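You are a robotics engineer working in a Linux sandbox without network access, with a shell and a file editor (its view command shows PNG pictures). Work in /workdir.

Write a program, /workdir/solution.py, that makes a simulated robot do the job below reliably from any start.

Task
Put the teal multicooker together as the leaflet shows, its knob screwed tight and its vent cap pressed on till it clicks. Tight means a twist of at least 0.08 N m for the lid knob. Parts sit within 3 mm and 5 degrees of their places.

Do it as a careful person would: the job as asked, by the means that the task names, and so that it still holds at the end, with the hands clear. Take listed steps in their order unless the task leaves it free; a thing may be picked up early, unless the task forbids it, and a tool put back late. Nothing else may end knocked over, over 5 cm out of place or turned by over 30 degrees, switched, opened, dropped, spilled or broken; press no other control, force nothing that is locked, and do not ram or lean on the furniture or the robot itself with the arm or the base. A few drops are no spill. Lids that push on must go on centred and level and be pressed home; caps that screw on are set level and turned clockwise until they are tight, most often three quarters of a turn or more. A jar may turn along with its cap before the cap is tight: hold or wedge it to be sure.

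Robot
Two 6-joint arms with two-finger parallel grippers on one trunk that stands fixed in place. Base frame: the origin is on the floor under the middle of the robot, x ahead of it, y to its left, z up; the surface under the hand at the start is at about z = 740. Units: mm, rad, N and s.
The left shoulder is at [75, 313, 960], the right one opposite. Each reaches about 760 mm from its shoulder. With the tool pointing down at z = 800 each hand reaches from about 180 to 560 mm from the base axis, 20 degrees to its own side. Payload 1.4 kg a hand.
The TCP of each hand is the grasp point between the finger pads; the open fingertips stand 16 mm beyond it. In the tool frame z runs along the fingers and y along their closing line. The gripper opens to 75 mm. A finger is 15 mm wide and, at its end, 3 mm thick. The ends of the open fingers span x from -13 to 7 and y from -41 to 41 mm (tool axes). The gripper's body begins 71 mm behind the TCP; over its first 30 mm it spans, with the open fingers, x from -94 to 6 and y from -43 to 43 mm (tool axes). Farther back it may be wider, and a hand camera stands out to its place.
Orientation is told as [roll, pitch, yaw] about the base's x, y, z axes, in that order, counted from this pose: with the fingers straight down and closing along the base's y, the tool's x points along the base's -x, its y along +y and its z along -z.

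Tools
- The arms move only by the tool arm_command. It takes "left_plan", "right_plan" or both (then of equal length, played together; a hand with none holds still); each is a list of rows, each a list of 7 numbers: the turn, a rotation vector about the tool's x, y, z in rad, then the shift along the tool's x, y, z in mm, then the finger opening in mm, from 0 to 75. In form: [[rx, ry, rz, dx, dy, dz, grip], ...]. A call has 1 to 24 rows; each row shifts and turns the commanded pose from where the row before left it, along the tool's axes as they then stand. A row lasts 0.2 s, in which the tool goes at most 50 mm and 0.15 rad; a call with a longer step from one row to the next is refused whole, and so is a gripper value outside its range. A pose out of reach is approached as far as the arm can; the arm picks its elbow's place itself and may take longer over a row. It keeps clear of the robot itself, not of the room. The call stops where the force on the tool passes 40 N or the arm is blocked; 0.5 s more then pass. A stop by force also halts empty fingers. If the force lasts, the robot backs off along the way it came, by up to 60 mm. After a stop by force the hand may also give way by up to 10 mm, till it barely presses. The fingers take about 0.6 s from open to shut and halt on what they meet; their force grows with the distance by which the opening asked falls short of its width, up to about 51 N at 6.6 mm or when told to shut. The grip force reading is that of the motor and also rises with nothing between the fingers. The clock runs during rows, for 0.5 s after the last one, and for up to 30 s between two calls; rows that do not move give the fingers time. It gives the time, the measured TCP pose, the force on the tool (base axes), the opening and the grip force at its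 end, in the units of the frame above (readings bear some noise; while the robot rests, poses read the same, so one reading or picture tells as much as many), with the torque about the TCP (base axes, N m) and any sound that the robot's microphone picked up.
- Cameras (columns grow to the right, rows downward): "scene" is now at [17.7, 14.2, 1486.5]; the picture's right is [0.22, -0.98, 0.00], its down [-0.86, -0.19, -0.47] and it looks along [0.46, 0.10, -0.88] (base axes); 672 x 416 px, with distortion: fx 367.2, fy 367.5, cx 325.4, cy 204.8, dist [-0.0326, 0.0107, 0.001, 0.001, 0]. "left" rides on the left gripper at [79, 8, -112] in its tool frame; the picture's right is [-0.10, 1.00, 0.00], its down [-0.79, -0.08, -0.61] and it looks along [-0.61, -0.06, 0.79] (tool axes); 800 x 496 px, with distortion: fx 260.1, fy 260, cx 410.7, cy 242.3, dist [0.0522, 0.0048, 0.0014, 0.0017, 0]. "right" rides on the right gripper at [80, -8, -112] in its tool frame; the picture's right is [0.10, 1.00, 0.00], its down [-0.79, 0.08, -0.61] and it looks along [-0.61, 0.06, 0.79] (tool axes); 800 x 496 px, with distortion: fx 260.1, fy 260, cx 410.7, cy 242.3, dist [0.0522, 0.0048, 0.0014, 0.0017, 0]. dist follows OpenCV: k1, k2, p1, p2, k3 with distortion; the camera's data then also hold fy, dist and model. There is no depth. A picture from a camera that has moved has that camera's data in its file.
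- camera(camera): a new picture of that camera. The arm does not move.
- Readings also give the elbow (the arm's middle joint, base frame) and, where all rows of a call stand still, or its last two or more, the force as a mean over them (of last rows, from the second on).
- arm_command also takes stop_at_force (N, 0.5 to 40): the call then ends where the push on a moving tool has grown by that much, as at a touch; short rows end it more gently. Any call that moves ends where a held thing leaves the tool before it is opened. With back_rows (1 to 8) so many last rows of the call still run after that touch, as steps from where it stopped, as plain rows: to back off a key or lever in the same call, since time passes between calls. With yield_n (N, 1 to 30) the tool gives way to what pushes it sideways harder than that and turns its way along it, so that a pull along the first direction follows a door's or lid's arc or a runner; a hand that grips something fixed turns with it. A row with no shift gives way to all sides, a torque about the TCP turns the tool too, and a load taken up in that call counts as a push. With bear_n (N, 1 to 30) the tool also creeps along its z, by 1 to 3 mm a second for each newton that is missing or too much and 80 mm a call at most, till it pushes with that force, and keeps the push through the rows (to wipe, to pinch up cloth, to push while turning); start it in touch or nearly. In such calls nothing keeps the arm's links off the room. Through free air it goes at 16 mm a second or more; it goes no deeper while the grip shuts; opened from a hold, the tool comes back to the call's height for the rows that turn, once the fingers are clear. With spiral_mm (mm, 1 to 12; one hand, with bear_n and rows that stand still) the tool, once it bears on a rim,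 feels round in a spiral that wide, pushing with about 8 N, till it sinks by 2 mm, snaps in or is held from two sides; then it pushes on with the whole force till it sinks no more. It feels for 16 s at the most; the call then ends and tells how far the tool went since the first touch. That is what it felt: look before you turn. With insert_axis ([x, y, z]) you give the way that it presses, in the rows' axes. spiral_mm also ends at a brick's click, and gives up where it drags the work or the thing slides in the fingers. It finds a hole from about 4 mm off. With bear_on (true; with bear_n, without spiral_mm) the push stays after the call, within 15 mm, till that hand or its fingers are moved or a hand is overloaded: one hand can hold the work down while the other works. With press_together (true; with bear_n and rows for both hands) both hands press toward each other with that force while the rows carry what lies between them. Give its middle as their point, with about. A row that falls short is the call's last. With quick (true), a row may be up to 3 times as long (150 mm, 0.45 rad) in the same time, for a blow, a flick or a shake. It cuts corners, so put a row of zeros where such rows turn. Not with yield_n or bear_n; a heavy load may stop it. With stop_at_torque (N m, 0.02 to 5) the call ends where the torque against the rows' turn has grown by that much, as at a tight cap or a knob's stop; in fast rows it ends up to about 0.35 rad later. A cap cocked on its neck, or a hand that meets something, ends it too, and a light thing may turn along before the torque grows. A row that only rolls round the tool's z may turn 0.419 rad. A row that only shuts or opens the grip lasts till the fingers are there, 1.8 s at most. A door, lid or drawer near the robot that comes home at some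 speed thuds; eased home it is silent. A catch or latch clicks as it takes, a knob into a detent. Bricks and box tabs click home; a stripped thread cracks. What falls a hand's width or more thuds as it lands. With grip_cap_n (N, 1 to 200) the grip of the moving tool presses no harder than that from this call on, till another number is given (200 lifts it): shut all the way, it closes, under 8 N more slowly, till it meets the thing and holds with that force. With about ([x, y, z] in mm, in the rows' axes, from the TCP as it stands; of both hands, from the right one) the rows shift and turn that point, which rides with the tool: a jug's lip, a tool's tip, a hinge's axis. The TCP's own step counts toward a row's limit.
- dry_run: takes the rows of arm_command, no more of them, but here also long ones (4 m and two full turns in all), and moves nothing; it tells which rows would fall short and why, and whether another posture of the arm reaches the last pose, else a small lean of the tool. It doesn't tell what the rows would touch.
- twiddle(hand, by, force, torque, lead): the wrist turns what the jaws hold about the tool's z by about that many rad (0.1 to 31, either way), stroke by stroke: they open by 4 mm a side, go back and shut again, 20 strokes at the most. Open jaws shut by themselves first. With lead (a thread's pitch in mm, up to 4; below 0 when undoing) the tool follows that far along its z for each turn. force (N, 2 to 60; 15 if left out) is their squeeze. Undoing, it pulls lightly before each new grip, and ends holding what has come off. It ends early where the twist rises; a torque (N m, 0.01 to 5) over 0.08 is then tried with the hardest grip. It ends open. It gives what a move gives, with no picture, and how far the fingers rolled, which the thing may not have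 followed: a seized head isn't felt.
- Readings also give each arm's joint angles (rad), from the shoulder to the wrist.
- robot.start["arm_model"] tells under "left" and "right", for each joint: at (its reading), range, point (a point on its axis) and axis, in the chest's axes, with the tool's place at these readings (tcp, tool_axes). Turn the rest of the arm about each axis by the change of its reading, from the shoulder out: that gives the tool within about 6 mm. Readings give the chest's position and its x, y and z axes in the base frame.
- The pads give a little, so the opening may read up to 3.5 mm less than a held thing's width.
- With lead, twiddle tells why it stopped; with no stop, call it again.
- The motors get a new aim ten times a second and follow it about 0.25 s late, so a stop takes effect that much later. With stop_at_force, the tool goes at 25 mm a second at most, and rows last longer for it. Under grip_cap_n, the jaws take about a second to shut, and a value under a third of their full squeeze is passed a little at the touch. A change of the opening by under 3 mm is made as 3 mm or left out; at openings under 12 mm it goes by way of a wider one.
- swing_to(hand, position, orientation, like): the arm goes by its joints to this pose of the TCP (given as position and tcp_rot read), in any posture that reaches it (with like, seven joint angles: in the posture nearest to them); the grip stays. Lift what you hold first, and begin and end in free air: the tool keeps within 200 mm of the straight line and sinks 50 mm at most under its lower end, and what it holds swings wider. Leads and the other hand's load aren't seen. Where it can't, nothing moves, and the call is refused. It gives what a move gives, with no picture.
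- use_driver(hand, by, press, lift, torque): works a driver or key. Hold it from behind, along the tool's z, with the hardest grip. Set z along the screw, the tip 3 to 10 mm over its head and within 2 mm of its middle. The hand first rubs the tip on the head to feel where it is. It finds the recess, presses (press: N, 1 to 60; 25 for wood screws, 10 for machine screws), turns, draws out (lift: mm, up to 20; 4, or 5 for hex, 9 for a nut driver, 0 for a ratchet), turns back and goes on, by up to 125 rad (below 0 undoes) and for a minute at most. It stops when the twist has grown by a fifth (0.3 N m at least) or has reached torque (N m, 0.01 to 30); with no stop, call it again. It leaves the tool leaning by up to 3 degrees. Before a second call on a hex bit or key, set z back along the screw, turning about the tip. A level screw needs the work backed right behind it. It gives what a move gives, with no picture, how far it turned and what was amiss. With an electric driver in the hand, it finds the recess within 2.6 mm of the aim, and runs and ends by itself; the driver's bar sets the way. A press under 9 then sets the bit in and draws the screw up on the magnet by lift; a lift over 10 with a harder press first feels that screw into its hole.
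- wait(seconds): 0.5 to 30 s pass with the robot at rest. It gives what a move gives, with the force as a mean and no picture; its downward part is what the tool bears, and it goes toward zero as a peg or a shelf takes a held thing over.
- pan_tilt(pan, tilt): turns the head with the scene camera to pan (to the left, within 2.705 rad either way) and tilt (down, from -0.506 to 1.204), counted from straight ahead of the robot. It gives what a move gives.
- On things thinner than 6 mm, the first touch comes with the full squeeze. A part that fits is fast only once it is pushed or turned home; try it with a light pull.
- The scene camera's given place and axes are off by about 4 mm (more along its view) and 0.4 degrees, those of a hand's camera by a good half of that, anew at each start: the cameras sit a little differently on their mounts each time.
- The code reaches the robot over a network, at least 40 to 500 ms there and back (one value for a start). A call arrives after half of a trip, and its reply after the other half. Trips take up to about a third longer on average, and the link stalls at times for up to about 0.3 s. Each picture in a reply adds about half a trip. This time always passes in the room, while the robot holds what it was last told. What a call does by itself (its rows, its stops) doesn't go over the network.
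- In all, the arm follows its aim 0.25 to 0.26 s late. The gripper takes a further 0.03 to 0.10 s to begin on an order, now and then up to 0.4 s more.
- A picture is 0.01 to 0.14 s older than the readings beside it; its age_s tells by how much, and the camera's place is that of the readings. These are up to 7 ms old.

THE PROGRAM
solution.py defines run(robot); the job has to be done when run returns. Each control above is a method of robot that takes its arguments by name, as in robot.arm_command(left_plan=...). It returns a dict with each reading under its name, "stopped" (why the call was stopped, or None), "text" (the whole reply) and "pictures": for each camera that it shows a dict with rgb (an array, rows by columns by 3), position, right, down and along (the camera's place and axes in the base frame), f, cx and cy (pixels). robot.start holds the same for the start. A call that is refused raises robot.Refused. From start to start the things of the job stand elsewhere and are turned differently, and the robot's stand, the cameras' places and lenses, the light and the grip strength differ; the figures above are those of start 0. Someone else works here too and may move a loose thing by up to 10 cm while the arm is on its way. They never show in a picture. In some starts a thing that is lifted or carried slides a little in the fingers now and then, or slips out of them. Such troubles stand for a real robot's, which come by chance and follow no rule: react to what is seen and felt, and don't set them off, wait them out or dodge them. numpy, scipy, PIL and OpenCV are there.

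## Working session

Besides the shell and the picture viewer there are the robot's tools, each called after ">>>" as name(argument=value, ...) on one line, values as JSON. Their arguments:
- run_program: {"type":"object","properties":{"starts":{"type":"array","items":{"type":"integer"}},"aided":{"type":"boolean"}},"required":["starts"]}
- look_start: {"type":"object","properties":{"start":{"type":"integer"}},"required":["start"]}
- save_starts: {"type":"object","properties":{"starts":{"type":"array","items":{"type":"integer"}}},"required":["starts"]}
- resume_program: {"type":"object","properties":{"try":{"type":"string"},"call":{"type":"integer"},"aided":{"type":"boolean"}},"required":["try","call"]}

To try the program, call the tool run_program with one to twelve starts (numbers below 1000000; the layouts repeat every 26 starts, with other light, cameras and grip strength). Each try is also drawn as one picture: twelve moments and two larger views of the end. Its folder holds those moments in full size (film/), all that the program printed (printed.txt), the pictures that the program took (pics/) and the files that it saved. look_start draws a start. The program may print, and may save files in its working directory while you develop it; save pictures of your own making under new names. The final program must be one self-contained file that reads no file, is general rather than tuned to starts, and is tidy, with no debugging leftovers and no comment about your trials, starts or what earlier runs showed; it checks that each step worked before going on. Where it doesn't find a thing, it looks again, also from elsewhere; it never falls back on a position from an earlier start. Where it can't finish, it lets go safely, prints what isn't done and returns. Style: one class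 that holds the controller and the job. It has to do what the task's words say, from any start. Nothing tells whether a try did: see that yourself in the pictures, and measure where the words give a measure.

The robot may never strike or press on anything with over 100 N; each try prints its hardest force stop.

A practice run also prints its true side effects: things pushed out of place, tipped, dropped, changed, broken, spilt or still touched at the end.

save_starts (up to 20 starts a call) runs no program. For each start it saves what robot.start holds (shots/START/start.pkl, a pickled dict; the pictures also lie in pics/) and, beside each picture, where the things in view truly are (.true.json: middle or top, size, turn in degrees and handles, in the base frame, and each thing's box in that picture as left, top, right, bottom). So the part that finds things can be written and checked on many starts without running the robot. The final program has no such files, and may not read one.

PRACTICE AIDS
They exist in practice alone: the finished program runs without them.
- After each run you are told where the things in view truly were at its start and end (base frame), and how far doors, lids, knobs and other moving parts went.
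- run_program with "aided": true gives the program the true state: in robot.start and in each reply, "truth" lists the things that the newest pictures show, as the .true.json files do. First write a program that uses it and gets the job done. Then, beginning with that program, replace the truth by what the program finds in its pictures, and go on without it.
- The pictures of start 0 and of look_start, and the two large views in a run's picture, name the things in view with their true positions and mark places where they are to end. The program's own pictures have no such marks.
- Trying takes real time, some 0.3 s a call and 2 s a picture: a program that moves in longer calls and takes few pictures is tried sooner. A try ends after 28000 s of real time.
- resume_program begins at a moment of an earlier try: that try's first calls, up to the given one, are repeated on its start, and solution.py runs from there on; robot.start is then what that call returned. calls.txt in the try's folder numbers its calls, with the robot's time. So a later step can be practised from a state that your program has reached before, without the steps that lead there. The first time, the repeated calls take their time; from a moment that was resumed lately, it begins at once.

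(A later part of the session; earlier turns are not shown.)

```bash
cd /workdir; sed -n 294,330p src/b_see.py; cat src/d_plan.py
```

```text
    def cast(self, view, rays, bodies=None):
        """Depth and colour of what the camera should see along rays given in the base frame."""
        eye, rays = self.eye_of(view)[:3, 3], rays / norm(rays)[:, None]
        if bodies is None:
            bodies = [(part.shape, self.place_of(part)) for part in self.known_parts()]
        if view.arm:
            bodies = bodies + [(FINGER, self.finger_pose(view.arm, side)) for side in (-1, 1)]
        depth, colour = np.full(len(rays), np.inf), np.full(len(rays), WOOD)
        for shape, pose in bodies:
            back = invert(pose)
            reach, paint = first_hit(shape, carry(back, [eye])[0], rays @ back[:3, :3].T)
            depth, colour = np.minimum(depth, reach), np.where(reach < depth, paint, colour)
        return depth, colour

    def finger_pose(self, arm, side):
        return self.tool(arm) @ frame((0, side * arm.gap / 2, 0), np.diag([1, side, 1]))

    # ------------------------------------------------ fitting parts to edges

    def edges_of(self, view, part, pose):
        """The part's edges that the camera sees at this pose, with the change of colour to expect at each."""
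        eye = self.eye_of(view)
        relative = invert(eye) @ pose
        scale = norm(carry(relative, [part.shape.middle])[0]) / view.focal[0]
        points, directions = outline_points(part.shape, invert(relative)[:3, 3], max(3.5 * scale, 1.5))
        inside = self.sample(view.open, self.pixels(view, carry(relative, points))) > 0.9
        points, directions = points[inside], directions[inside]
        rays = carry(pose, points) - eye[:3, 3]
        across = np.cross(directions @ pose[:3, :3].T, rays)
        across *= (norm(rays) / np.maximum(norm(across), 1e-9) / view.focal[0])[:, None]
        bodies = [(other.shape, pose if other is part else self.place_of(other)) for other in self.known_parts()]
        if part.pose is None:
            bodies.append((part.shape, pose))
        fan = np.vstack([rays + step * across for step in (-1.8, -0.3, 0.3, 1.8)])
        depth, colour = (a.reshape(4, -1) for a in self.cast(view, fan, bodies))
        behind = depth[1:3] - norm(rays)

    # ------------------------------------------------------------ planning

    # Balls (x, y, z, radius) that cover a finger, whose pad is at y = 0, and the rest of the hand.
    FINGER_BALLS = np.array(
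        [(x, thick / 2, z, max(thick / 2, 2.5))
         for z, back, thick in ((13.5, -9, 4), (8, -13, 5), (2, -17, 6), (-6, -23, 8), (-16, -32, 11),
                                (-28, -47, 17), (-43, -78, 24), (-58, -90, 26))
         for x in np.linspace(7 - max(thick / 2, 2.5), back + max(thick / 2, 2.5), 3 + (z < -20))])
    HAND_BALLS = np.array(
        [(x, y, -79, 18) for x in (-78, -43, -8) for y in (-30, 0, 30)]
        + [(-44, 0, z, 36) for z in (-110, -140, -170)]
        + [(x, 0, -125, 12) for x in (5, 30, 55)] + [(89, y, -123, 21) for y in (-12, 12)], float)
    TILTS = np.array([-24, -16, -8, 0, 8, 16, 24, 32, 40, 46, 51, 60]) * DEG

    def hand_balls(self, gap):
        finger = self.FINGER_BALLS + [0, gap / 2, 0, 0]
        return np.vstack([finger, finger * [1, -1, 1, 1], self.HAND_BALLS])

    def balls_of(self, arm, joints, gap):
        """Middles and radii of balls that cover the arm at these joint readings."""
        links, hand = self.true_links(arm, joints), self.hand_balls(gap)
        shares = np.linspace(0, 1, 6)
        groups = [(5, hand[:, :3], hand[:, 3]), (4, [(-35, 0, -5), (-62, 0, -5)], [38, 38]),
                  (2, np.outer(shares, UP) * arm.lengths[1], [58, 48, 36, 32, 32, 42]),
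                  (1, np.outer(shares[:-1], UP) * arm.lengths[0], [55, 45, 42, 42, 52])]
        return (np.concatenate([carry(links[..., k, :, :], points) for k, points, _ in groups], -2),
                np.concatenate([radii for _, _, radii in groups]))

    def bodies_but(self, *parts):
        return [(part.shape, part.pose) for part in self.known_parts() if not part.holder and part not in parts]

    @staticmethod
    def gaps_to(bodies, balls, radii):
        """The least gap between each set of balls and the bodies, up to about 60 mm."""
        gaps, radii = np.full(balls.shape[:-1], 60.0), np.broadcast_to(radii, balls.shape[:-1])
        for shape, pose in bodies:
            local = carry(invert(pose), balls)
            near = (norm(local - shape.middle) - radii < shape.size + 60) & (local[..., 2] - radii < shape.height + 60)
            gaps[near] = np.minimum(gaps[near], distance_to(shape, local[near]) - radii[near])
        return gaps.min(-1)

    def gaps_to_room(self, balls, radii):
        """The least gap to the wall, the counter, the leaflets behind the parts and the robot's own plate."""
        x, y, z = np.moveaxis(balls, -1, 0)
        table = self.bounds
        back = max([table.front + 412] + [pose[0, 3] + 35 for _, pose in self.bodies_but()])
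        gaps = [y - table.right + 10, np.maximum(table.left + 25 - y, z - 935), np.maximum(table.left + 80 - y, z - 1200),
                np.maximum(back + 0.15 * (z - TABLE_Z) - x, z - 1020), np.maximum(x - 160, z - 895)]
        return (np.min(gaps, 0) - radii).min(-1)

    @staticmethod
    def strain(arm, joints):
        """The cost of a posture: high near a joint's end or a straight elbow, endless beyond."""
        margin = np.minimum(joints - arm.limits[:, 0], arm.limits[:, 1] - joints)
        margin[..., 2] = np.minimum(margin[..., 2], (joints[..., 2] - arm.zeros[2] - 0.2) / 2.5)
        with np.errstate(invalid="ignore"):
            return np.where(margin.min(-1) > 0.05, 4 * np.exp(-np.maximum(margin, 0) / 0.1).sum(-1), np.inf)

    def grasps_of(self, part):
        """All ways to hold the part, as arrays over the hand's heading (24 steps) and the kind of hold."""
        grips, sides, tilts = zip(*[(grip, side, tilt) for grip in part.grips
                                    for side in ((-1, 1) if grip.radius else (1,)) for tilt in self.TILTS])
        ahead = np.array([frame((0, side * grip.radius, grip.height), turn((0, -tilt, 0)) @ FINGERS_DOWN) @ frame(-PAD)
                          for grip, side, tilt in zip(grips, sides, tilts)])
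        costs = np.array([[grip.cost if heading in grip.headings else np.inf for grip in grips]
                          for heading in range(0, 360, 15)])
        costs += ((np.array(tilts) / DEG - [grip.tilt for grip in grips]) / 22) ** 2 + np.resize(part.failures, len(tilts))
        return SimpleNamespace(tools=upright((0, 0, 0), np.arange(24) * 15 * DEG)[:, None] @ ahead, grips=grips, costs=costs)

    def costs_at(self, arm, part, pose, rise, bodies, setting=False):
        """For each grasp, the cost of having the hand on the part at this pose and so much above it."""
        grasps = self.grasps_of(part)
        joints = np.array([self.joints_to_reach(arm, shifted(pose, up * UP) @ grasps.tools) for up in (0, rise / 2, rise)])
        costs = self.strain(arm, joints).max(0)
        costs += np.nan_to_num(0.25 * joints[0, ..., 5] ** 2 + 1.5 * (joints[0, ..., 4] - np.pi / 2) ** 2)
        gaps = np.array([grip.width + 8 if setting else grip.opening for grip in grasps.grips])
        for gap in np.unique(gaps):
            tried = np.isfinite(costs) & (gaps == gap)
            if tried.any():
                balls, radii = self.balls_of(arm, joints[:, tried], gap)
                things = self.gaps_to(bodies, balls, radii).min(0) - (0 if setting else 3)
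                room = self.gaps_to_room(balls, radii).min(0)
                floor = (balls[..., 2] - radii - TABLE_Z).min((0, 2))
                blocked = (things < 0) | (floor < 0.5) | (room < -12)
                costs[tried] += np.where(blocked, np.inf, 4 * np.exp(-things / 5) + 4 * np.exp(-room / 10))
        if not setting:
            sight = carry(pose @ grasps.tools[np.isfinite(costs)], np.linspace(arm.mount[:3, 3], PAD, 10)[:7])
            costs[np.isfinite(costs)] += 3 * (self.gaps_to(bodies, sight, 0.0) < 8)
        return costs

    def costs_of_arms(self, *arguments, **options):
        return np.array([self.costs_at(arm, *arguments, **options) for arm in self.arms.values()])

    def best_move(self, part, taking, setting, turns, first_turn=0):
        """The cheapest arm, grasp and turn (in steps of 15 degrees) for a move between two tables of costs."""
        taking = np.roll(taking, -first_turn, 1) + self.grasps_of(part).costs
        total = np.array([taking + np.roll(setting, -steps, 1) for steps in turns])
        turn_index, hand, *grasp = np.unravel_index(total.argmin(), total.shape)
        return SimpleNamespace(cost=total.min(), arm=self.arms[HANDS[hand]], grasp=tuple(grasp),
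                               part=part, yaw=turns[turn_index] * 15 * DEG, spot=None)

    @staticmethod
    def turns_of(part):
        return range(0, 24, round(part.period / (15 * DEG)) or 1)

    def seat_of(self, part):
        """Where the part belongs: on the part under it, and as near to the cooker's own axis as that allows."""
        under, cooker = (self.place_of(self.parts[name]) for name in (SEATS[part.name].under, "cooker"))
        seat = carry(under, [SEATS[part.name].place])[0]
        if part.name in ("rack", "basket", "lid"):
            seat[:2] += np.clip((cooker[:2, 3] - seat[:2]) / 2, -0.5, 0.5)
        return upright(seat, yaw_of(cooker))

    def lift_of(self, part):
        """How far the part has to rise to come free."""
        place = self.place_of(part)[:3, 3]
        if part.name in SEATS and place[2] > TABLE_Z + 20 and self.parts[SEATS[part.name].under].pose is not None:
            return max(self.seat_of(part)[2, 3] + SEATS[part.name].entry - place[2], 0) + 18
        return 22.0

    @staticmethod
    def hover_of(part):
        """How far above its grasp the hand stops to look."""
        return part.shape.height - part.grips[0].height + 40

    def taking_costs(self, part):
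        """The costs of taking the part where it is; of a held part, only the present grasp counts."""
        if not part.holder:
            return self.costs_of_arms(part, part.pose, max(self.hover_of(part), self.lift_of(part)), self.bodies_but(part))
        misfit = norm((part.pose @ self.grasps_of(part).tools - np.eye(4))[..., :3, :] * [50, 50, 50, 1]).sum(-1)
        return np.array([np.where((misfit == misfit.min()) & (arm is part.holder), 0, np.inf) for arm in self.arms.values()])

    def crowding(self, part, places):
        """The cost of standing the part at each place: endless where it has no room on the table."""
        points = carry(places, part.shape.corners)
        gaps = np.minimum(self.gaps_to(self.bodies_but(part), points * [1, 1, 0] + (TABLE_Z + 10) * UP, 0.0),
                          self.gaps_to(self.bodies_but(part), points, 0.0))
        edge = points[..., part.shape.corners[:, 2] < 20, 0].min(-1) - self.bounds.front
        inside = np.array([self.overlaps(part, place) for place in places])
        return np.where((gaps > 12) & (edge > 10) & ~inside, 8 * np.exp(-gaps / 18) + 4 * np.exp(-np.abs(edge) / 15), np.inf)

    RELAY_COST, CAP_PUSH, KNOB_PUSH = 7.0, 34.0, 12.0

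    def plan_relay(self, part, taking, seating):
        """The best move to a place on the table from where the part can be taken anew."""
        spots = upright(list(itertools.product(self.bounds.front + np.arange(40, 300, 35), range(-420, 421, 35), [TABLE_Z])))
        crowding, best = self.crowding(part, spots), SimpleNamespace(cost=np.inf)
        reaches = np.array([norm(spots[:, :2, 3] - arm.base[:2]) for arm in self.arms.values()])
        takers, seaters = (np.isfinite(table).any((1, 2)) for table in (taking, seating))
        far = sum(np.abs(reaches[able] - 340).min(0, initial=1e4) for able in (takers, seaters))
        tried = []
        for index in np.argsort(crowding + far / 40):
            spot = spots[index]
            if len(tried) < 14 and np.isfinite(crowding[index]) and all(norm(spot[:2, 3] - t) > 60 for t in tried):
                tried.append(spot[:2, 3])
                there = self.costs_of_arms(part, spot, self.hover_of(part), self.bodies_but(part))
                for steps in range(round(part.period / (15 * DEG)) or 1):
                    move = self.best_move(part, taking, there, (np.array(self.turns_of(part)) + steps) % 24)
                    move.cost += self.best_move(part, there, seating, self.turns_of(part), steps).cost
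                    move.cost, move.spot = move.cost + crowding[index] + self.RELAY_COST, spot
                    best = min(best, move, key=lambda move: move.cost)
        return best

    def plan(self, part, direct=True):
        """The part's next move: to its seat or, where that is much easier, first to another place on the table."""
        taking = self.taking_costs(part)
        seating = self.costs_of_arms(part, self.seat_of(part), SEATS[part.name].entry + 20, self.bodies_but(part), setting=True)
        move = self.best_move(part, taking, seating + (0 if direct else np.inf), self.turns_of(part))
        if move.cost > seating.min() + 2 * self.RELAY_COST:
            move = min(move, self.plan_relay(part, taking, seating), key=lambda move: move.cost)
        if np.isfinite(move.cost):
            return move
        others = [other for other in self.known_parts() if other.name in SEATS and other is not part and not other.seated]
        for other in others if direct and not part.holder else ():
            costs = self.costs_of_arms(part, part.pose, self.hover_of(part), self.bodies_but(part, other))
            if np.isfinite(costs + self.grasps_of(part).costs).any() > np.isfinite(taking + self.grasps_of(part).costs).any():
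                return self.plan(other, direct=False)
        raise Setback(f"there is no way to move the {part.name}")

    def plan_stroke(self, part, pose, bodies, turns):
        """The arm and grasp that turn the part best, where it is, by one of these turns (in steps of 15 degrees)."""
        costs, moves = self.costs_of_arms(part, pose, 25, bodies), []
        for steps in turns:
            swept = np.mean([np.roll(costs, -step, 1) for step in range(min(steps, 0), max(steps, 0) + 1)], 0)
            moves.append(self.best_move(part, swept + 30 / max(abs(steps), 1), np.zeros_like(costs), [steps]))
        return min(moves, key=lambda move: move.cost)

    def plan_press(self, pose, bodies):
        """The arm and grasp that can best press the cap down at this pose."""
        cap = self.parts["cap"]
        costs = self.costs_of_arms(cap, pose, 25, bodies)
        for table, arm in zip(costs, self.arms.values()):
            joints = self.joints_to_reach(arm, pose @ self.grasps_of(cap).tools[np.isfinite(table)])
            table[np.isfinite(table)] += np.maximum(self.CAP_PUSH - self.hardest_push(arm, joints), 0) if len(joints) else 0
        return self.best_move(cap, costs, np.zeros_like(costs), [0])

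    def ease_at(self, stand, takings):
        """The cost of pressing the cap and of putting the cup and the paddle into a cooker that stands so."""
        places = {"cooker": stand}
        for name, seat in SEATS.items():
            places[name] = places[seat.under] @ frame(seat.place)
        stack = [(SHAPES[name], places[name]) for name in ("cooker", "basket", "lid", "knob", "cap")]
        cost = 2 * self.plan_press(places["cap"], stack[:3]).cost
        for name, taking in takings.items():
            part = self.parts[name]
            seating = self.costs_of_arms(part, places[name], SEATS[name].entry + 20, stack, setting=True)
            cost += min(self.best_move(part, taking, seating, self.turns_of(part)).cost,
                        (seating + self.grasps_of(part).costs).min() + 2 * self.RELAY_COST)
        return cost

    def plan_stand(self):
        """The move that brings the cooker to where the arms reach all its seats; None if it stands well."""
        cooker = self.parts["cooker"]
        takings = {name: self.taking_costs(self.parts[name]) for name in ("cup", "paddle")
                   if self.parts[name].pose is not None}
        taking, pose = self.taking_costs(cooker), self.place_of(cooker)

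        def knob_cost(spot):
            return 2 * self.plan_stroke(self.parts["knob"], shifted(spot, KNOB_HEIGHT * UP), [], (-4, -6, -9)).cost

        best = SimpleNamespace(cost=np.inf if cooker.holder else knob_cost(pose) + self.ease_at(pose, takings) - 12, spot=None)
        for spot in self.free_spots(cooker, np.arange(24) * 15 * DEG):
            crowding, cost = self.crowding(cooker, spot @ upright((0, 0, 0), np.arange(24) * 15 * DEG)), knob_cost(spot)
            there = self.costs_of_arms(cooker, spot, 22, self.bodies_but(cooker))
            for steps in range(self.random.integers(2), 24, 2):
                move = self.best_move(cooker, taking, there, [steps])
                move.cost, move.spot = move.cost / 2 + cost + crowding[steps], spot
                if move.cost < best.cost:
                    move.cost += self.ease_at(spot @ upright((0, 0, 0), move.yaw), takings)
                    best = min(best, move, key=lambda move: move.cost)
        return best

    def free_spots(self, cooker, yaws):
        """A few places, well within reach of both arms, where the cooker has room at one of these turns."""
        places = np.array(list(itertools.product(max(self.bounds.front + 105, 330) + np.arange(0, 161, 10),
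                                                 range(-170, 171, 10), [TABLE_Z])))
        reach = np.min([norm((places - arm.base)[:, :2]) for arm in self.arms.values()], 0)
        found = []
        for place in places[np.argsort(np.maximum(reach, 350) + np.abs(places[:, 1]) / 8)]:
            if len(found) < 10 and all(norm(place - other) > 35 for other in found) and not self.overlaps(cooker, upright(place)):
                found += [place] * bool(np.isfinite(self.crowding(cooker, upright(place, yaws))).any())
        return [upright(place) for place in found]

    def way_cost(self, arm, path, bodies):
        """The cost of a way through joint readings: its length, its nearness to things, the held part's tilt."""
        joints = along(path, np.linspace(0, 1, 49))
        tools = self.true_links(arm, joints)[:, 5]
        lengths = norm(np.diff(tools[:, :3, 3], axis=0)) + 80 * norm(np.diff(joints, axis=0))
        balls, radii = self.balls_of(arm, joints, max(arm.gap, arm.opening))
        risk = 0.0
        if arm.held:
            places = tools @ arm.held.pose
            tilts = np.arccos(np.minimum(places[:, 2, 2], 1))
            risk += ((tilts.max() - max(tilts[0], tilts[-1])) / (15 * DEG)) ** 2
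            balls = np.concatenate([balls, carry(places, arm.held.shape.corners[::2])], 1)
            radii = np.r_[radii, np.zeros(balls.shape[1] - len(radii))]
        gaps = np.minimum.reduce([self.gaps_to(bodies, balls, radii), self.gaps_to_room(balls, radii) + 10,
                                  (balls[..., 2] - radii - TABLE_Z).min(1)])
        risk += lengths @ np.exp((22 - gaps[1:]) / 8) / 30 + 20 * max(0, min(gaps[0], gaps[-1], 15) - 2 - gaps.min())
        return lengths.sum() / 100 + risk, risk

    def route(self, arm, goal):
        """Joint waypoints to the goal, by way of a point over each end, that keep clear of everything."""
        bodies, ends = self.bodies_but(), np.array([arm.joints, goal])
        tools, offsets, best = self.true_links(arm, ends)[:, 5], np.zeros((2, 3)), ends
        cost, risk = self.way_cost(arm, ends, bodies)
        for attempt in range(240):
            if risk < 0.3 + attempt / 40 and (attempt >= 25 or best is ends):
                break
            fresh = self.random.uniform([-60, -60, 0], [60, 60, 260], (2, 3)) * self.random.uniform(0, 1.2, (2, 1))
            changed = offsets + self.random.normal(0, [25, 25, 40], (2, 3))
            tried = np.where(self.random.random((2, 1)) < 0.3, offsets, changed if attempt % 2 else fresh)
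            vias = self.joints_to_reach(arm, frame(tried) @ tools)
            vias[:, 3:] = np.clip(vias[:, 3:], arm.limits[3:, 0] + 0.1, arm.limits[3:, 1] - 0.1)
            if np.isfinite(self.strain(arm, vias)).all():
                path = np.vstack([ends[0], vias, ends[1]])
                new_cost, new_risk = self.way_cost(arm, path, bodies)
                if new_cost < cost:
                    cost, risk, offsets, best = new_cost, new_risk, tried, path
        return best[1:]
```

```bash
cd /workdir; cat src/e_move.py
```

```text
    # -------------------------------------------------------------- moving
    # arm.aim is the command in joint angles. It runs ahead of the readings by what the arm's push
    # needs, and by a bias that is learnt from each free move's miss.

    STIFFNESS = np.array([80e3, 80e3, 80e3, 10e3, 10e3, 10e3])
    PARKED = np.array([0.0, -0.35, 1.25, 1.1, np.pi / 2, 0.0])

    def call(self, control, **arguments):
        reply = getattr(self.robot, control)(**arguments)
        self.heard += reply.get("heard") or ""
        for arm in self.arms.values():
            self.take_readings(arm, reply)
        return reply

    def command(self, arm, steps):
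        """Runs rows of steps, and checks that the hand still has its part. False if they were cut short."""
        reply = self.call("arm_command", **{arm.hand + "_plan": [[*map(float, step), float(arm.opening)] for step in steps]})
        complete = not reply["stopped"] and "out of reach" not in reply["text"]
        if not complete:
            arm.aim, arm.bias, arm.push = arm.joints, np.zeros(6), max(arm.push, 0.0)
        if arm.held and not arm.opening and (arm.gap < arm.width / 2 or "left the tool" in str(reply["stopped"])):
            self.lose(arm)
        return complete

    def lose(self, arm):
        part, arm.push, arm.bias = arm.held, 0.0, np.zeros(6)
        part.pose = part.holder = arm.held = None
        self.searched = False
        raise Setback(f"the {part.name} slipped out of the fingers")

    def send(self, arm, aims, pace):
        """Leads the command through joint angles, at about so many mm a row. False if it was cut short."""
        corners = np.vstack([arm.aim, aims])
        fine = along(corners, np.linspace(0, 1, 12 * len(corners) - 11))
        steps = self.steps_between(arm, fine)
        gone = np.r_[0, np.cumsum(np.maximum(norm(steps[:, 3:]), 330 * norm(steps[:, :3])) + 1e-9)]
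        time = np.linspace(0, 1, int(gone[-1] / pace) + 2)
        eased = time - 0.55 * np.sin(2 * np.pi * time) / (2 * np.pi)
        steps = self.steps_between(arm, along(fine, np.interp(eased * gone[-1], gone, np.linspace(0, 1, len(fine)))))
        arm.aim = corners[-1]
        return all(self.command(arm, steps[first:first + 24]) for first in range(0, len(steps), 24))

    def steps_between(self, arm, joints):
        poses = self.links_at(arm, joints)[:, 5]
        steps = invert(poses[:-1]) @ poses[1:]
        return np.c_[turn_of(steps[:, :3, :3]), steps[:, :3, 3]]

    def working_point(self, arm):
        """The point of the tool's frame that has to be put exactly: the held part's foot, or the pads."""
        return arm.held.pose[:3, 3] if arm.held else PAD

    def give(self, arm, joints):
        """How far the joints give way to each newton that bears down on the working point."""
        nudged = joints[..., None, :] + 1e-3 * np.vstack([np.zeros(6), np.eye(6)])
        heights = carry(self.links_at(arm, nudged)[..., 5, :, :], [self.working_point(arm)])[..., 0, 2]
        return (heights[..., 1:] - heights[..., :1]) / 1e-3 / self.STIFFNESS

    def hardest_push(self, arm, joints):
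        """The most that the arm can bear down with before its command is too far ahead of it."""
        sag = self.links_at(arm, joints + self.give(arm, joints))[..., 5, :3, :] - self.links_at(arm, joints)[..., 5, :3, :]
        return np.minimum(105 / norm(sag[..., 3]), 0.48 / norm(norm(sag[..., :3])))

    def drive(self, arm, path, pace=28.0, learn=True):
        """Moves through joint readings, allowing for friction and load."""
        path = np.atleast_2d(path)
        if not np.isfinite(path).all():
            raise Setback("a pose is out of reach")
        arrived = self.send(arm, path + arm.bias + arm.push * self.give(arm, path), pace)
        if arrived and learn:
            arm.bias = arm.bias + 0.6 * np.clip(path[-1] - arm.joints, -0.04, 0.04)
        return arrived

    def slide(self, arm, tool, pace=12.0, learn=True):
        """Moves the TCP straight to a true pose."""
        start = self.tool(arm)
        count = int(norm(tool[:3, 3] - start[:3, 3]) / 25 + norm(turn_of(start[:3, :3].T @ tool[:3, :3])) / 0.2) + 1
        poses = np.array([between(start, tool, (k + 1) / count) for k in range(count)])
        return self.drive(arm, self.joints_to_reach(arm, poses), pace, learn)

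    def miss(self, arm, tool):
        """How far the working point lies from where it would be with the TCP at this pose."""
        point = [self.working_point(arm)]
        return (carry(self.tool(arm), point) - carry(tool, point))[0]

    def settle(self, arm, tool, within, tries=6):
        """Corrects the pose till the working point is within so many mm sideways."""
        for attempt in range(tries):
            miss = self.miss(arm, tool)
            twisted = norm(turn_of(self.tool(arm)[:3, :3].T @ tool[:3, :3]))
            if norm(miss[:2]) < within * (1 + 0.1 * attempt) and abs(miss[2]) < 1.0 + within and twisted < 0.02:
                return
            if attempt >= 2 and norm(miss) > 12 or not self.slide(arm, tool):
                raise Setback(f"the {arm.hand} hand is held up")

    def travel(self, arm, joints):
        """Moves through free air to these joint readings, with the other arm out of the way."""
        if not np.isfinite(joints).all():
            raise Setback("a pose is out of reach")
        for other in self.arms.values():
            if other is not arm:
                self.park(other)
        arrived = self.drive(arm, self.route(arm, joints), 20.0 if arm.held else 28.0)
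        if not arrived or norm(self.miss(arm, self.true_links(arm, joints)[5])) > 30:
            raise Setback(f"the {arm.hand} arm was stopped on its way")

    def park(self, arm):
        """Lifts the arm out of the way and out of the scene camera's sight."""
        if np.abs(arm.joints - self.PARKED).max() > 0.1:
            self.drive(arm, self.route(arm, self.PARKED) if self.bounds else self.PARKED)

    def set_fingers(self, arm, opening):
        arm.opening = opening
        self.command(arm, np.zeros((2, 6)))

    def look(self, camera, *wanted):
        """Takes a picture and measures the parts in it. view.shares tells how well each was seen."""
        view = self.make_view(camera, self.robot.camera(camera=camera)["pictures"][camera])
        if view.arm and not view.arm.held and np.trace(self.cover[np.ix_(*[view.arm.rows[12:15]] * 2)]) > 1.5:
            self.measure_fingers(view)
        view.shares = self.measure_all(view, {part.name for part in wanted})
        return view
```

```bash
cd /workdir; cat src/f_job.py
```

```text
    # -------------------------------------------------- taking and setting

    LOOKOUTS = [(heading, reach) for reach in (440, 330) for heading in (0, 35, -25)]

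    def missing(self):
        return [part for part in self.parts.values() if part.pose is None and not part.merged]

    def forget(self, part):
        part.pose, self.searched = None, False

    def survey(self, *needed):
        """Looks over the table from the head and, for parts that it misses, from the hands."""
        for arm in self.arms.values():
            self.park(arm)
        view = self.look("scene")
        for name, share in view.shares.items():
            if share is not None and share < 0.4 and not self.parts[name].seated:
                self.forget(self.parts[name])
        self.find_parts(view)
        for (heading, reach), (arm, inward) in itertools.product(self.LOOKOUTS, zip(self.arms.values(), (-1, 1))):
            if not self.missing() or self.searched and all(part.pose is not None for part in needed):
                break
            lookout = upright(arm.base * [1, 1, 0], inward * heading * DEG) @ frame(
                (reach, 0, TABLE_Z + 290), turn((0, -20 * DEG, 0)) @ FINGERS_DOWN)
            if not arm.held:
                self.travel(arm, self.joints_to_reach(arm, lookout))
                self.find_parts(self.look(arm.hand))
        self.searched = True
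        for part in needed:
            if part.pose is None:
                raise Setback(f"the {part.name} can't be found")

    def grasp(self, move, hover=None):
        """Closes the fingers on the part. False if it turns out to stand otherwise than was planned for."""
        if not np.isfinite(move.cost):
            raise Setback(f"no hand reaches the {move.part.name}")
        part, arm, grasps = move.part, move.arm, self.grasps_of(move.part)
        grip, grasp, planned = grasps.grips[move.grasp[1]], grasps.tools[move.grasp], part.pose
        rises = [hover, 0.0] if hover else [self.hover_of(part), self.hover_of(part) - 24, 0.0]
        arm.opening = grip.opening
        self.travel(arm, self.joints_to_reach(arm, shifted(planned @ grasp, rises[0] * UP)))
        for rise in rises:
            if rise < rises[0]:
                self.settle(arm, shifted(part.pose @ grasp, rise * UP), 1.5)
            view = self.look(arm.hand, part)
            for other in (part, self.parts["lid"]) if part.seated else (part,):
                if not other.aimed:
                    self.measure_yaw(view, other)
            share = view.shares[part.name]
            if share is not None and share < self.FOUND:
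                if not part.seated:
                    self.forget(part)
                raise Setback(f"the {part.name} isn't where it was")
            if abs(wrap(yaw_of(part.pose) - yaw_of(planned))) > 12 * DEG:
                self.back_off(arm, rises[0] - rise)
                return False
        self.settle(arm, part.pose @ grasp, 1.0)
        self.grip(arm, part, grip)
        return True

    def take(self, move):
        """Grasps the part and lifts it. False if that has to be planned anew."""
        part, arm = move.part, move.arm
        if part.holder:
            return True
        if not self.grasp(move):
            return False
        arm.push, part.seated = WEIGHTS.get(part.name, 0.0), False
        self.settle(arm, shifted(self.tool(arm), self.lift_of(part) * UP), 3.0, 3)
        self.watch(arm)
        return True

    def back_off(self, arm, height):
        """Lifts the hand straight up, as far as the arm reaches."""
        path = self.joints_to_reach(arm, frame(np.outer(np.linspace(0, height, 5), UP)) @ self.tool(arm))
        self.drive(arm, path[np.isfinite(path).all(1)], 12.0)

    def grip(self, arm, part, grip):
        self.set_fingers(arm, 0)
        if not grip.width - 4 < arm.gap < grip.width + 3 or arm.gap < 1:
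            self.set_fingers(arm, grip.opening)
            self.loosen(part, 4.0)
            raise Setback(f"the grasp on the {part.name} missed")
        if part.name in ("cup", "paddle"):
            closing = (invert(part.pose) @ self.tool(arm))[:3, 1]
            self.turn_estimate(part, wrap(np.arctan2(closing[1], closing[0]), part.period))
        self.hand_over(part, arm)
        arm.width = arm.gap
        across = np.r_[part.pose[1, :3], 0, 0, 0]
        self.cover[np.ix_(part.rows, part.rows)] += np.outer(across, across)
        self.loosen(part, 0.3, tilt=0.5 * DEG, yaw=3 * DEG, rise=0.3)
        self.watch(arm)

    def watch(self, arm, *others):
        """Measures anew how the part sits in the hand."""
        return self.look(arm.hand, arm.held, *others)

    def tool_for(self, arm, pose):
        """The TCP's pose that has the held part at this pose; a round part keeps its turn."""
        part = arm.held
        yaw = wrap(yaw_of(self.place_of(part)) - yaw_of(pose))
        yaw = round(yaw / part.period) * part.period if part.period else yaw
        return pose @ upright((0, 0, 0), yaw) @ invert(part.pose)

    def height_over(self, part, place):
        """How far the highest side of the part's foot stands over a place."""
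        foot = part.shape.corners[part.shape.corners[:, 2] < part.shape.corners[:, 2].min() + 1] * [1, 1, 0]
        return carry(self.place_of(part), foot)[:, 2].max() - place[2, 3]

    def lower(self, arm, place, height, step, learn=False):
        """Lowers the held part in steps, on the line over its place, to this height or till it is held up."""
        wanted = self.place_of(arm.held)[2, 3] - place[2, 3]
        while height < wanted > self.height_over(arm.held, place) - 8:
            wanted = max(wanted - step, height)
            self.slide(arm, self.tool_for(arm, shifted(place, wanted * UP)), 6.0, learn)

    def carry_to(self, move, place):
        """Carries the held part to a place, turned as the move has it."""
        self.travel(move.arm, self.joints_to_reach(move.arm, place @ upright((0, 0, 0), move.yaw) @ invert(move.part.pose)))
        self.allow(move.part, 4 * self.slack_of(move.part))

    def stand_down(self, move):
        """Stands the held part on the table."""
        arm, spot = move.arm, move.spot @ upright((0, 0, 0), move.yaw)
        self.carry_to(move, shifted(move.spot, 20 * UP))
        self.watch(arm)
        self.settle(arm, self.tool_for(arm, shifted(spot, 8 * UP)), 3.0)
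        self.lower(arm, spot, -6.0, 4.0)
        self.release(arm)
        move.part.pose = upright((*move.part.pose[:2, 3], TABLE_Z), yaw_of(move.part.pose))
        self.put(move.part, move.part.pose, 4.0, yaw=3 * DEG)
        self.back_off(arm, self.hover_of(move.part) - 10)
        self.look(arm.hand, move.part)

    def insert(self, move):
        """Brings the held part into the rim or onto the pin that takes it; where it is held up, tries beside."""
        part, arm, seat, cooker = move.part, move.arm, SEATS[move.part.name], self.parts["cooker"]
        around = (cooker, self.parts[seat.under])
        outward = 0.12 * (self.seat_of(part) - cooker.pose)[:3, 3] * [1, 1, 0]
        self.carry_to(move, shifted(self.seat_of(part), outward + (seat.entry + 20) * UP))
        shares = self.watch(arm, *around).shares
        if max(shares[other.name] or 0 for other in around) < 0.45:
            raise Setback(f"the {seat.under} isn't where it was")
        for attempt in range(8):
            aside = 0.7 * np.sqrt(max(attempt - 1, 0)) * np.array([np.cos(2.4 * attempt), np.sin(2.4 * attempt), 0])
            arm.push = WEIGHTS.get(part.name, 0.0)
            self.settle(arm, self.tool_for(arm, shifted(self.seat_of(part), aside + (seat.entry + 8) * UP)), 2.0)
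            self.watch(arm, *around)
            if self.enter(arm, shifted(self.seat_of(part), aside)):
                part.proud = seat.proud
                self.leave_seated(arm)
                return
        part.failures += 3 * (np.abs(self.TILTS - self.TILTS[move.grasp[1] % len(self.TILTS)]) < 12 * DEG)
        self.back_off(arm, self.lift_of(part))
        self.stand_down(self.plan(part, direct=False))
        raise Setback(f"the {part.name} didn't go in")

    def enter(self, arm, place):
        """Lowers the held part from over its seat. False where it is held up on the way."""
        part, seat = arm.held, SEATS[arm.held.name]
        self.lower(arm, place, seat.entry + 3, 3.0, learn=True)
        self.settle(arm, self.tool_for(arm, shifted(place, (seat.entry + 2.5) * UP)), 0.6, 9)
        inside = max(seat.entry - 7, 2.5)
        self.lower(arm, place, inside, 10.0)
        if self.height_over(part, place) > seat.entry - 3.5:
            self.bear_down(arm, self.tool_for(arm, shifted(place, inside * UP)), 2.0)
        if self.height_over(part, place) > seat.entry - 2.5:
            return False
        arm.push = 0.0
        if part.name in ("rack", "basket"):
            self.lower(arm, place, 5.0, 20.0, learn=True)
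            self.watch(arm, self.parts["cooker"], self.parts[seat.under])
            self.settle(arm, self.tool_for(arm, shifted(self.seat_of(part), 1.8 * UP)), 0.6, 8)
            return self.height_over(part, self.seat_of(part)) < 5
        self.lower(arm, place, seat.proud - 5, 15.0)
        if self.height_over(part, place) > seat.proud + 1.5:
            self.bear_down(arm, self.tool_for(arm, shifted(place, (seat.proud - 5) * UP)), 2.5)
        self.bear_down(arm, self.tool(arm), 0.0)
        self.watch(arm, self.parts["cooker"])
        return self.height_over(part, self.seat_of(part)) < seat.proud + 3

    def release(self, arm):
        """Eases the arm's push and opens the fingers."""
        if arm.push:
            self.bear_down(arm, self.tool(arm), 0.0)
        self.set_fingers(arm, max(arm.width + 13, 18))
        self.hand_over(arm.held, None)

    def leave_seated(self, arm, rise=None):
        """Lets go of the part on its seat, and checks from above that it stays there."""
        part, seat = arm.held, SEATS[arm.held.name]
        self.release(arm)
        self.loosen(self.parts[seat.under], 0.5 * (seat.under != "cooker"))
        self.loosen(part, 2.0 if part.name == "rack" else 1.0, tilt=3 * DEG, yaw=1.5 * DEG, rise=3.0)
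        self.rest(part)
        part.seated = True
        self.back_off(arm, rise or self.hover_of(part) - 10)
        view = self.look(arm.hand, self.parts["cooker"], self.parts[seat.under], part)
        self.check_seat(view, part)
        return view

    def check_seat(self, view, part):
        """Makes sure that no pose off its seat fits the part's picture clearly better."""
        if view.shares[part.name] is not None and view.shares[part.name] < 0.7:
            spread = np.diag([4, 4, 6, 7 * DEG, 7 * DEG, 3 * DEG * bool(part.period)]) ** 2
            fit = self.best_fit(view, part, self.cover_in_view(view, part)[1] + spread, 4)
            if fit and fit.share > max(0.6, view.shares[part.name] + 0.15):
                self.put(part, fit.pose, 2.0, tilt=2 * DEG, yaw=2 * DEG, rise=2.0)
                if tilt_of(fit.pose) > 3 * DEG or fit.pose[2, 3] - self.seat_of(part)[2, 3] > SEATS[part.name].proud + 2.5:
                    part.seated = False
                    raise Setback(f"the {part.name} isn't down in its place")
            elif view.shares[part.name] < 0.3:
                part.seated = False
                self.forget(part)
                raise Setback(f"the {part.name} didn't stay in its place")

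    def bear_down(self, arm, tool, force):
        """Pushes the held part down with this force, the TCP being at about this pose."""
        arm.push = -force
        return self.slide(arm, tool, 8.0, learn=False)

    # ------------------------------------------------------------- the job
    # Each step is repeated till it returns True.

    def stand_cooker(self):
        """Stands the cooker where the arms reach all its seats."""
        cooker = self.parts["cooker"]
        self.survey(cooker)
        move = self.plan_stand()
        if move.spot is not None and self.take(move):
            self.stand_down(move)
        return move.spot is None

    def install(self, part):
        """Makes the next move that brings the part to its seat."""
        self.survey(self.parts["cooker"], part)
        if part.seated and (part.name != "rack" or self.centred(part)):
            return True
        move = self.plan(part)
        if self.take(move):
            self.heard = ""
            move = self.plan(move.part, direct=move.part is part)
            self.insert(move) if move.spot is None else self.stand_down(move)
        return False

    def centred(self, part, turned=0.0):
        """Whether the part is near enough to the cooker's axis. The demand is eased each time that it fails."""
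        near = norm((part.pose - self.parts["cooker"].pose)[:2, 3]) + turned < part.play
        part.play = part.play if near else min(part.play + 0.25, 2.8)
        return near

    def press_cap(self):
        """Presses the cap down, harder and harder, till it clicks."""
        cap = self.parts["cap"]
        if not cap.seated:
            self.install(cap)
            return False
        move = self.plan_press(cap.pose, self.bodies_but(cap))
        if not self.clicked() and self.grasp(move, hover=25):
            arm, tool = move.arm, self.tool(move.arm)
            for force in np.arange(4, min(self.hardest_push(arm, arm.joints), self.CAP_PUSH) + 1, 2.5):
                if self.clicked() or not self.bear_down(arm, tool, force):
                    break
            self.bear_down(arm, tool, 0.0)
            self.leave_seated(arm)
        if self.clicked():
            self.merge(cap)
        return cap.merged

    def merge(self, part):
        part.pose, part.merged, self.parts["lid"].shape = None, True, LID_WITH[part.name]

    def clicked(self):
        return "snap" in self.heard or "click" in self.heard

    def screw_knob(self):
        """Gives the knob a stroke. It is tight once the lid goes along, though that is pressed hard on its seat."""
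        knob, lid = self.parts["knob"], self.parts["lid"]
        if not knob.seated:
            self.install(knob)
            return False
        longest = min(round(24 * knob.proud / KNOB_PITCH) + 3, 11)
        move = self.plan_stroke(knob, upright(knob.pose[:3, 3], yaw_of(knob.pose)), self.bodies_but(knob),
                                range(-longest, -2))
        if not self.grasp(move, hover=25):
            return False
        arm, before, was_seen = move.arm, yaw_of(lid.pose), lid.aimed
        place = upright(self.place_of(knob)[:3, 3], yaw_of(self.place_of(knob)))
        self.bear_down(arm, self.tool(arm), self.KNOB_PUSH)
        tools = place @ upright((0, 0, 0), np.linspace(0, move.yaw, 16)) @ invert(knob.pose)
        if not self.drive(arm, self.joints_to_reach(arm, tools), 22.0, learn=False):
            raise Setback("the stroke on the knob was stopped")
        self.log("TURNED %.0f" % (move.yaw / DEG), "lag", (self.joints_to_reach(arm, tools[-1]) - arm.joints) * 1000, self.robot.log[-1][2][arm.hand + "_torque"], self.heard)
        lid.aimed, knob.proud = False, max(knob.proud + KNOB_PITCH * move.yaw / (2 * np.pi), 0)
        self.measure_yaw(self.leave_seated(arm, 25), lid)
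        down = knob.pose[2, 3] - self.seat_of(knob)[2, 3] < 2
        if was_seen and lid.aimed and down and wrap(yaw_of(lid.pose) - before) < -12 * DEG:
            self.merge(knob)
            lid.grips = LID_BY_KNOB
        return knob.merged

    def square_lid(self):
        """Eases the lid up by its knob and sets it centred, with its vent to the round holder."""
        lid, basket, cooker = (self.parts[name] for name in ("lid", "basket", "cooker"))
        angle, aside = wrap(yaw_of(cooker.pose) - yaw_of(lid.pose)), (basket.pose - cooker.pose)[:3, 3] * [1, 1, 0]
        if lid.aimed and self.centred(lid, VENT_X * abs(angle)) and norm(aside) < 2.6:
            return True
        steps = int(np.clip(round(angle / (15 * DEG)), -11, 11))
        move = self.plan_stroke(lid, lid.pose, self.bodies_but(lid), {steps, int(steps / 2) or steps})
        if not self.grasp(move, hover=25):
            return False
        arm, start = move.arm, self.place_of(lid)
        angle = wrap(yaw_of(cooker.pose) - yaw_of(start))
        angle = angle if abs(angle - move.yaw) < 12 * DEG else move.yaw
        middle = self.seat_of(lid)[:3, 3] * UP + cooker.pose[:3, 3] * [1, 1, 0] - 0.3 * aside
        arm.push = WEIGHTS["lid"]
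        for share in np.linspace(0, 1, int(abs(angle) / (40 * DEG)) + 2):
            tool = upright(middle + 2.5 * UP, yaw_of(start) + share * angle) @ invert(lid.pose)
            self.slide(arm, tool)
        self.settle(arm, tool, 0.6)
        self.bear_down(arm, shifted(tool, -5.5 * UP), 0.0)
        self.leave_seated(arm)
        return False

    def steps(self):
        """The job's steps in the leaflet's order, each with the words for it."""
        yield "standing the cooker within reach", self.stand_cooker
        for name in SEATS:
            yield f"putting the {name} in its place", partial(self.install, self.parts[name])
            if name == "cap":
                yield "pressing the cap on", self.press_cap
            if name == "knob":
                yield "screwing the knob tight", self.screw_knob
                yield "setting the lid straight", self.square_lid

    def recover(self):
        """Lifts the hands out of whatever they are in, and doubts what was learnt about the arms."""
        for arm in self.arms.values():
            if np.abs(arm.joints - self.PARKED).max() > 0.1:
                arm.bias = np.zeros(6)
                if arm.held and arm.held.seated:
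                    self.release(arm)
                arm.push = WEIGHTS.get(arm.held.name, 0.0) if arm.held else 0.0
                self.back_off(arm, self.lift_of(arm.held) if arm.held else 30)
                self.cover[arm.rows[:12], arm.rows[:12]] += (0.2 * self.ARM_ERRORS[:12]) ** 2

    def complete(self, step):
        """Repeats a step till it is done. False if that takes too many rounds or setbacks."""
        setbacks = 0
        for _ in range(24):
            try:
                if step():
                    return True
            except Setback as setback:
                print(f"Setback: {setback}.")
                setbacks += 1
                self.recover()
                if setbacks > 5:
                    break
        return False

    def empty_hands(self):
        """Stands what a hand still holds on the table, and lifts both arms away."""
        for arm in self.arms.values():
            if arm.held:
                taking = self.taking_costs(arm.held)
                move = self.plan_relay(arm.held, taking, np.zeros_like(taking))
                if not np.isfinite(move.cost):
                    raise Setback(f"there is no room for the {arm.held.name}")
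                self.stand_down(move)
            self.park(arm)
        return True

    def run(self):
        for hand in HANDS:
            self.measure_fingers(self.make_view(hand, self.robot.start["pictures"][hand]))
        self.call("pan_tilt", pan=0.05, tilt=1.0)
        steps = list(self.steps())
        while steps and self.complete(steps[0][1]):
            steps.pop(0)
        self.complete(self.empty_hands)
        print("Not done: " + ", ".join(words for words, _ in steps) + "." if steps else "The multicooker is together.")
```

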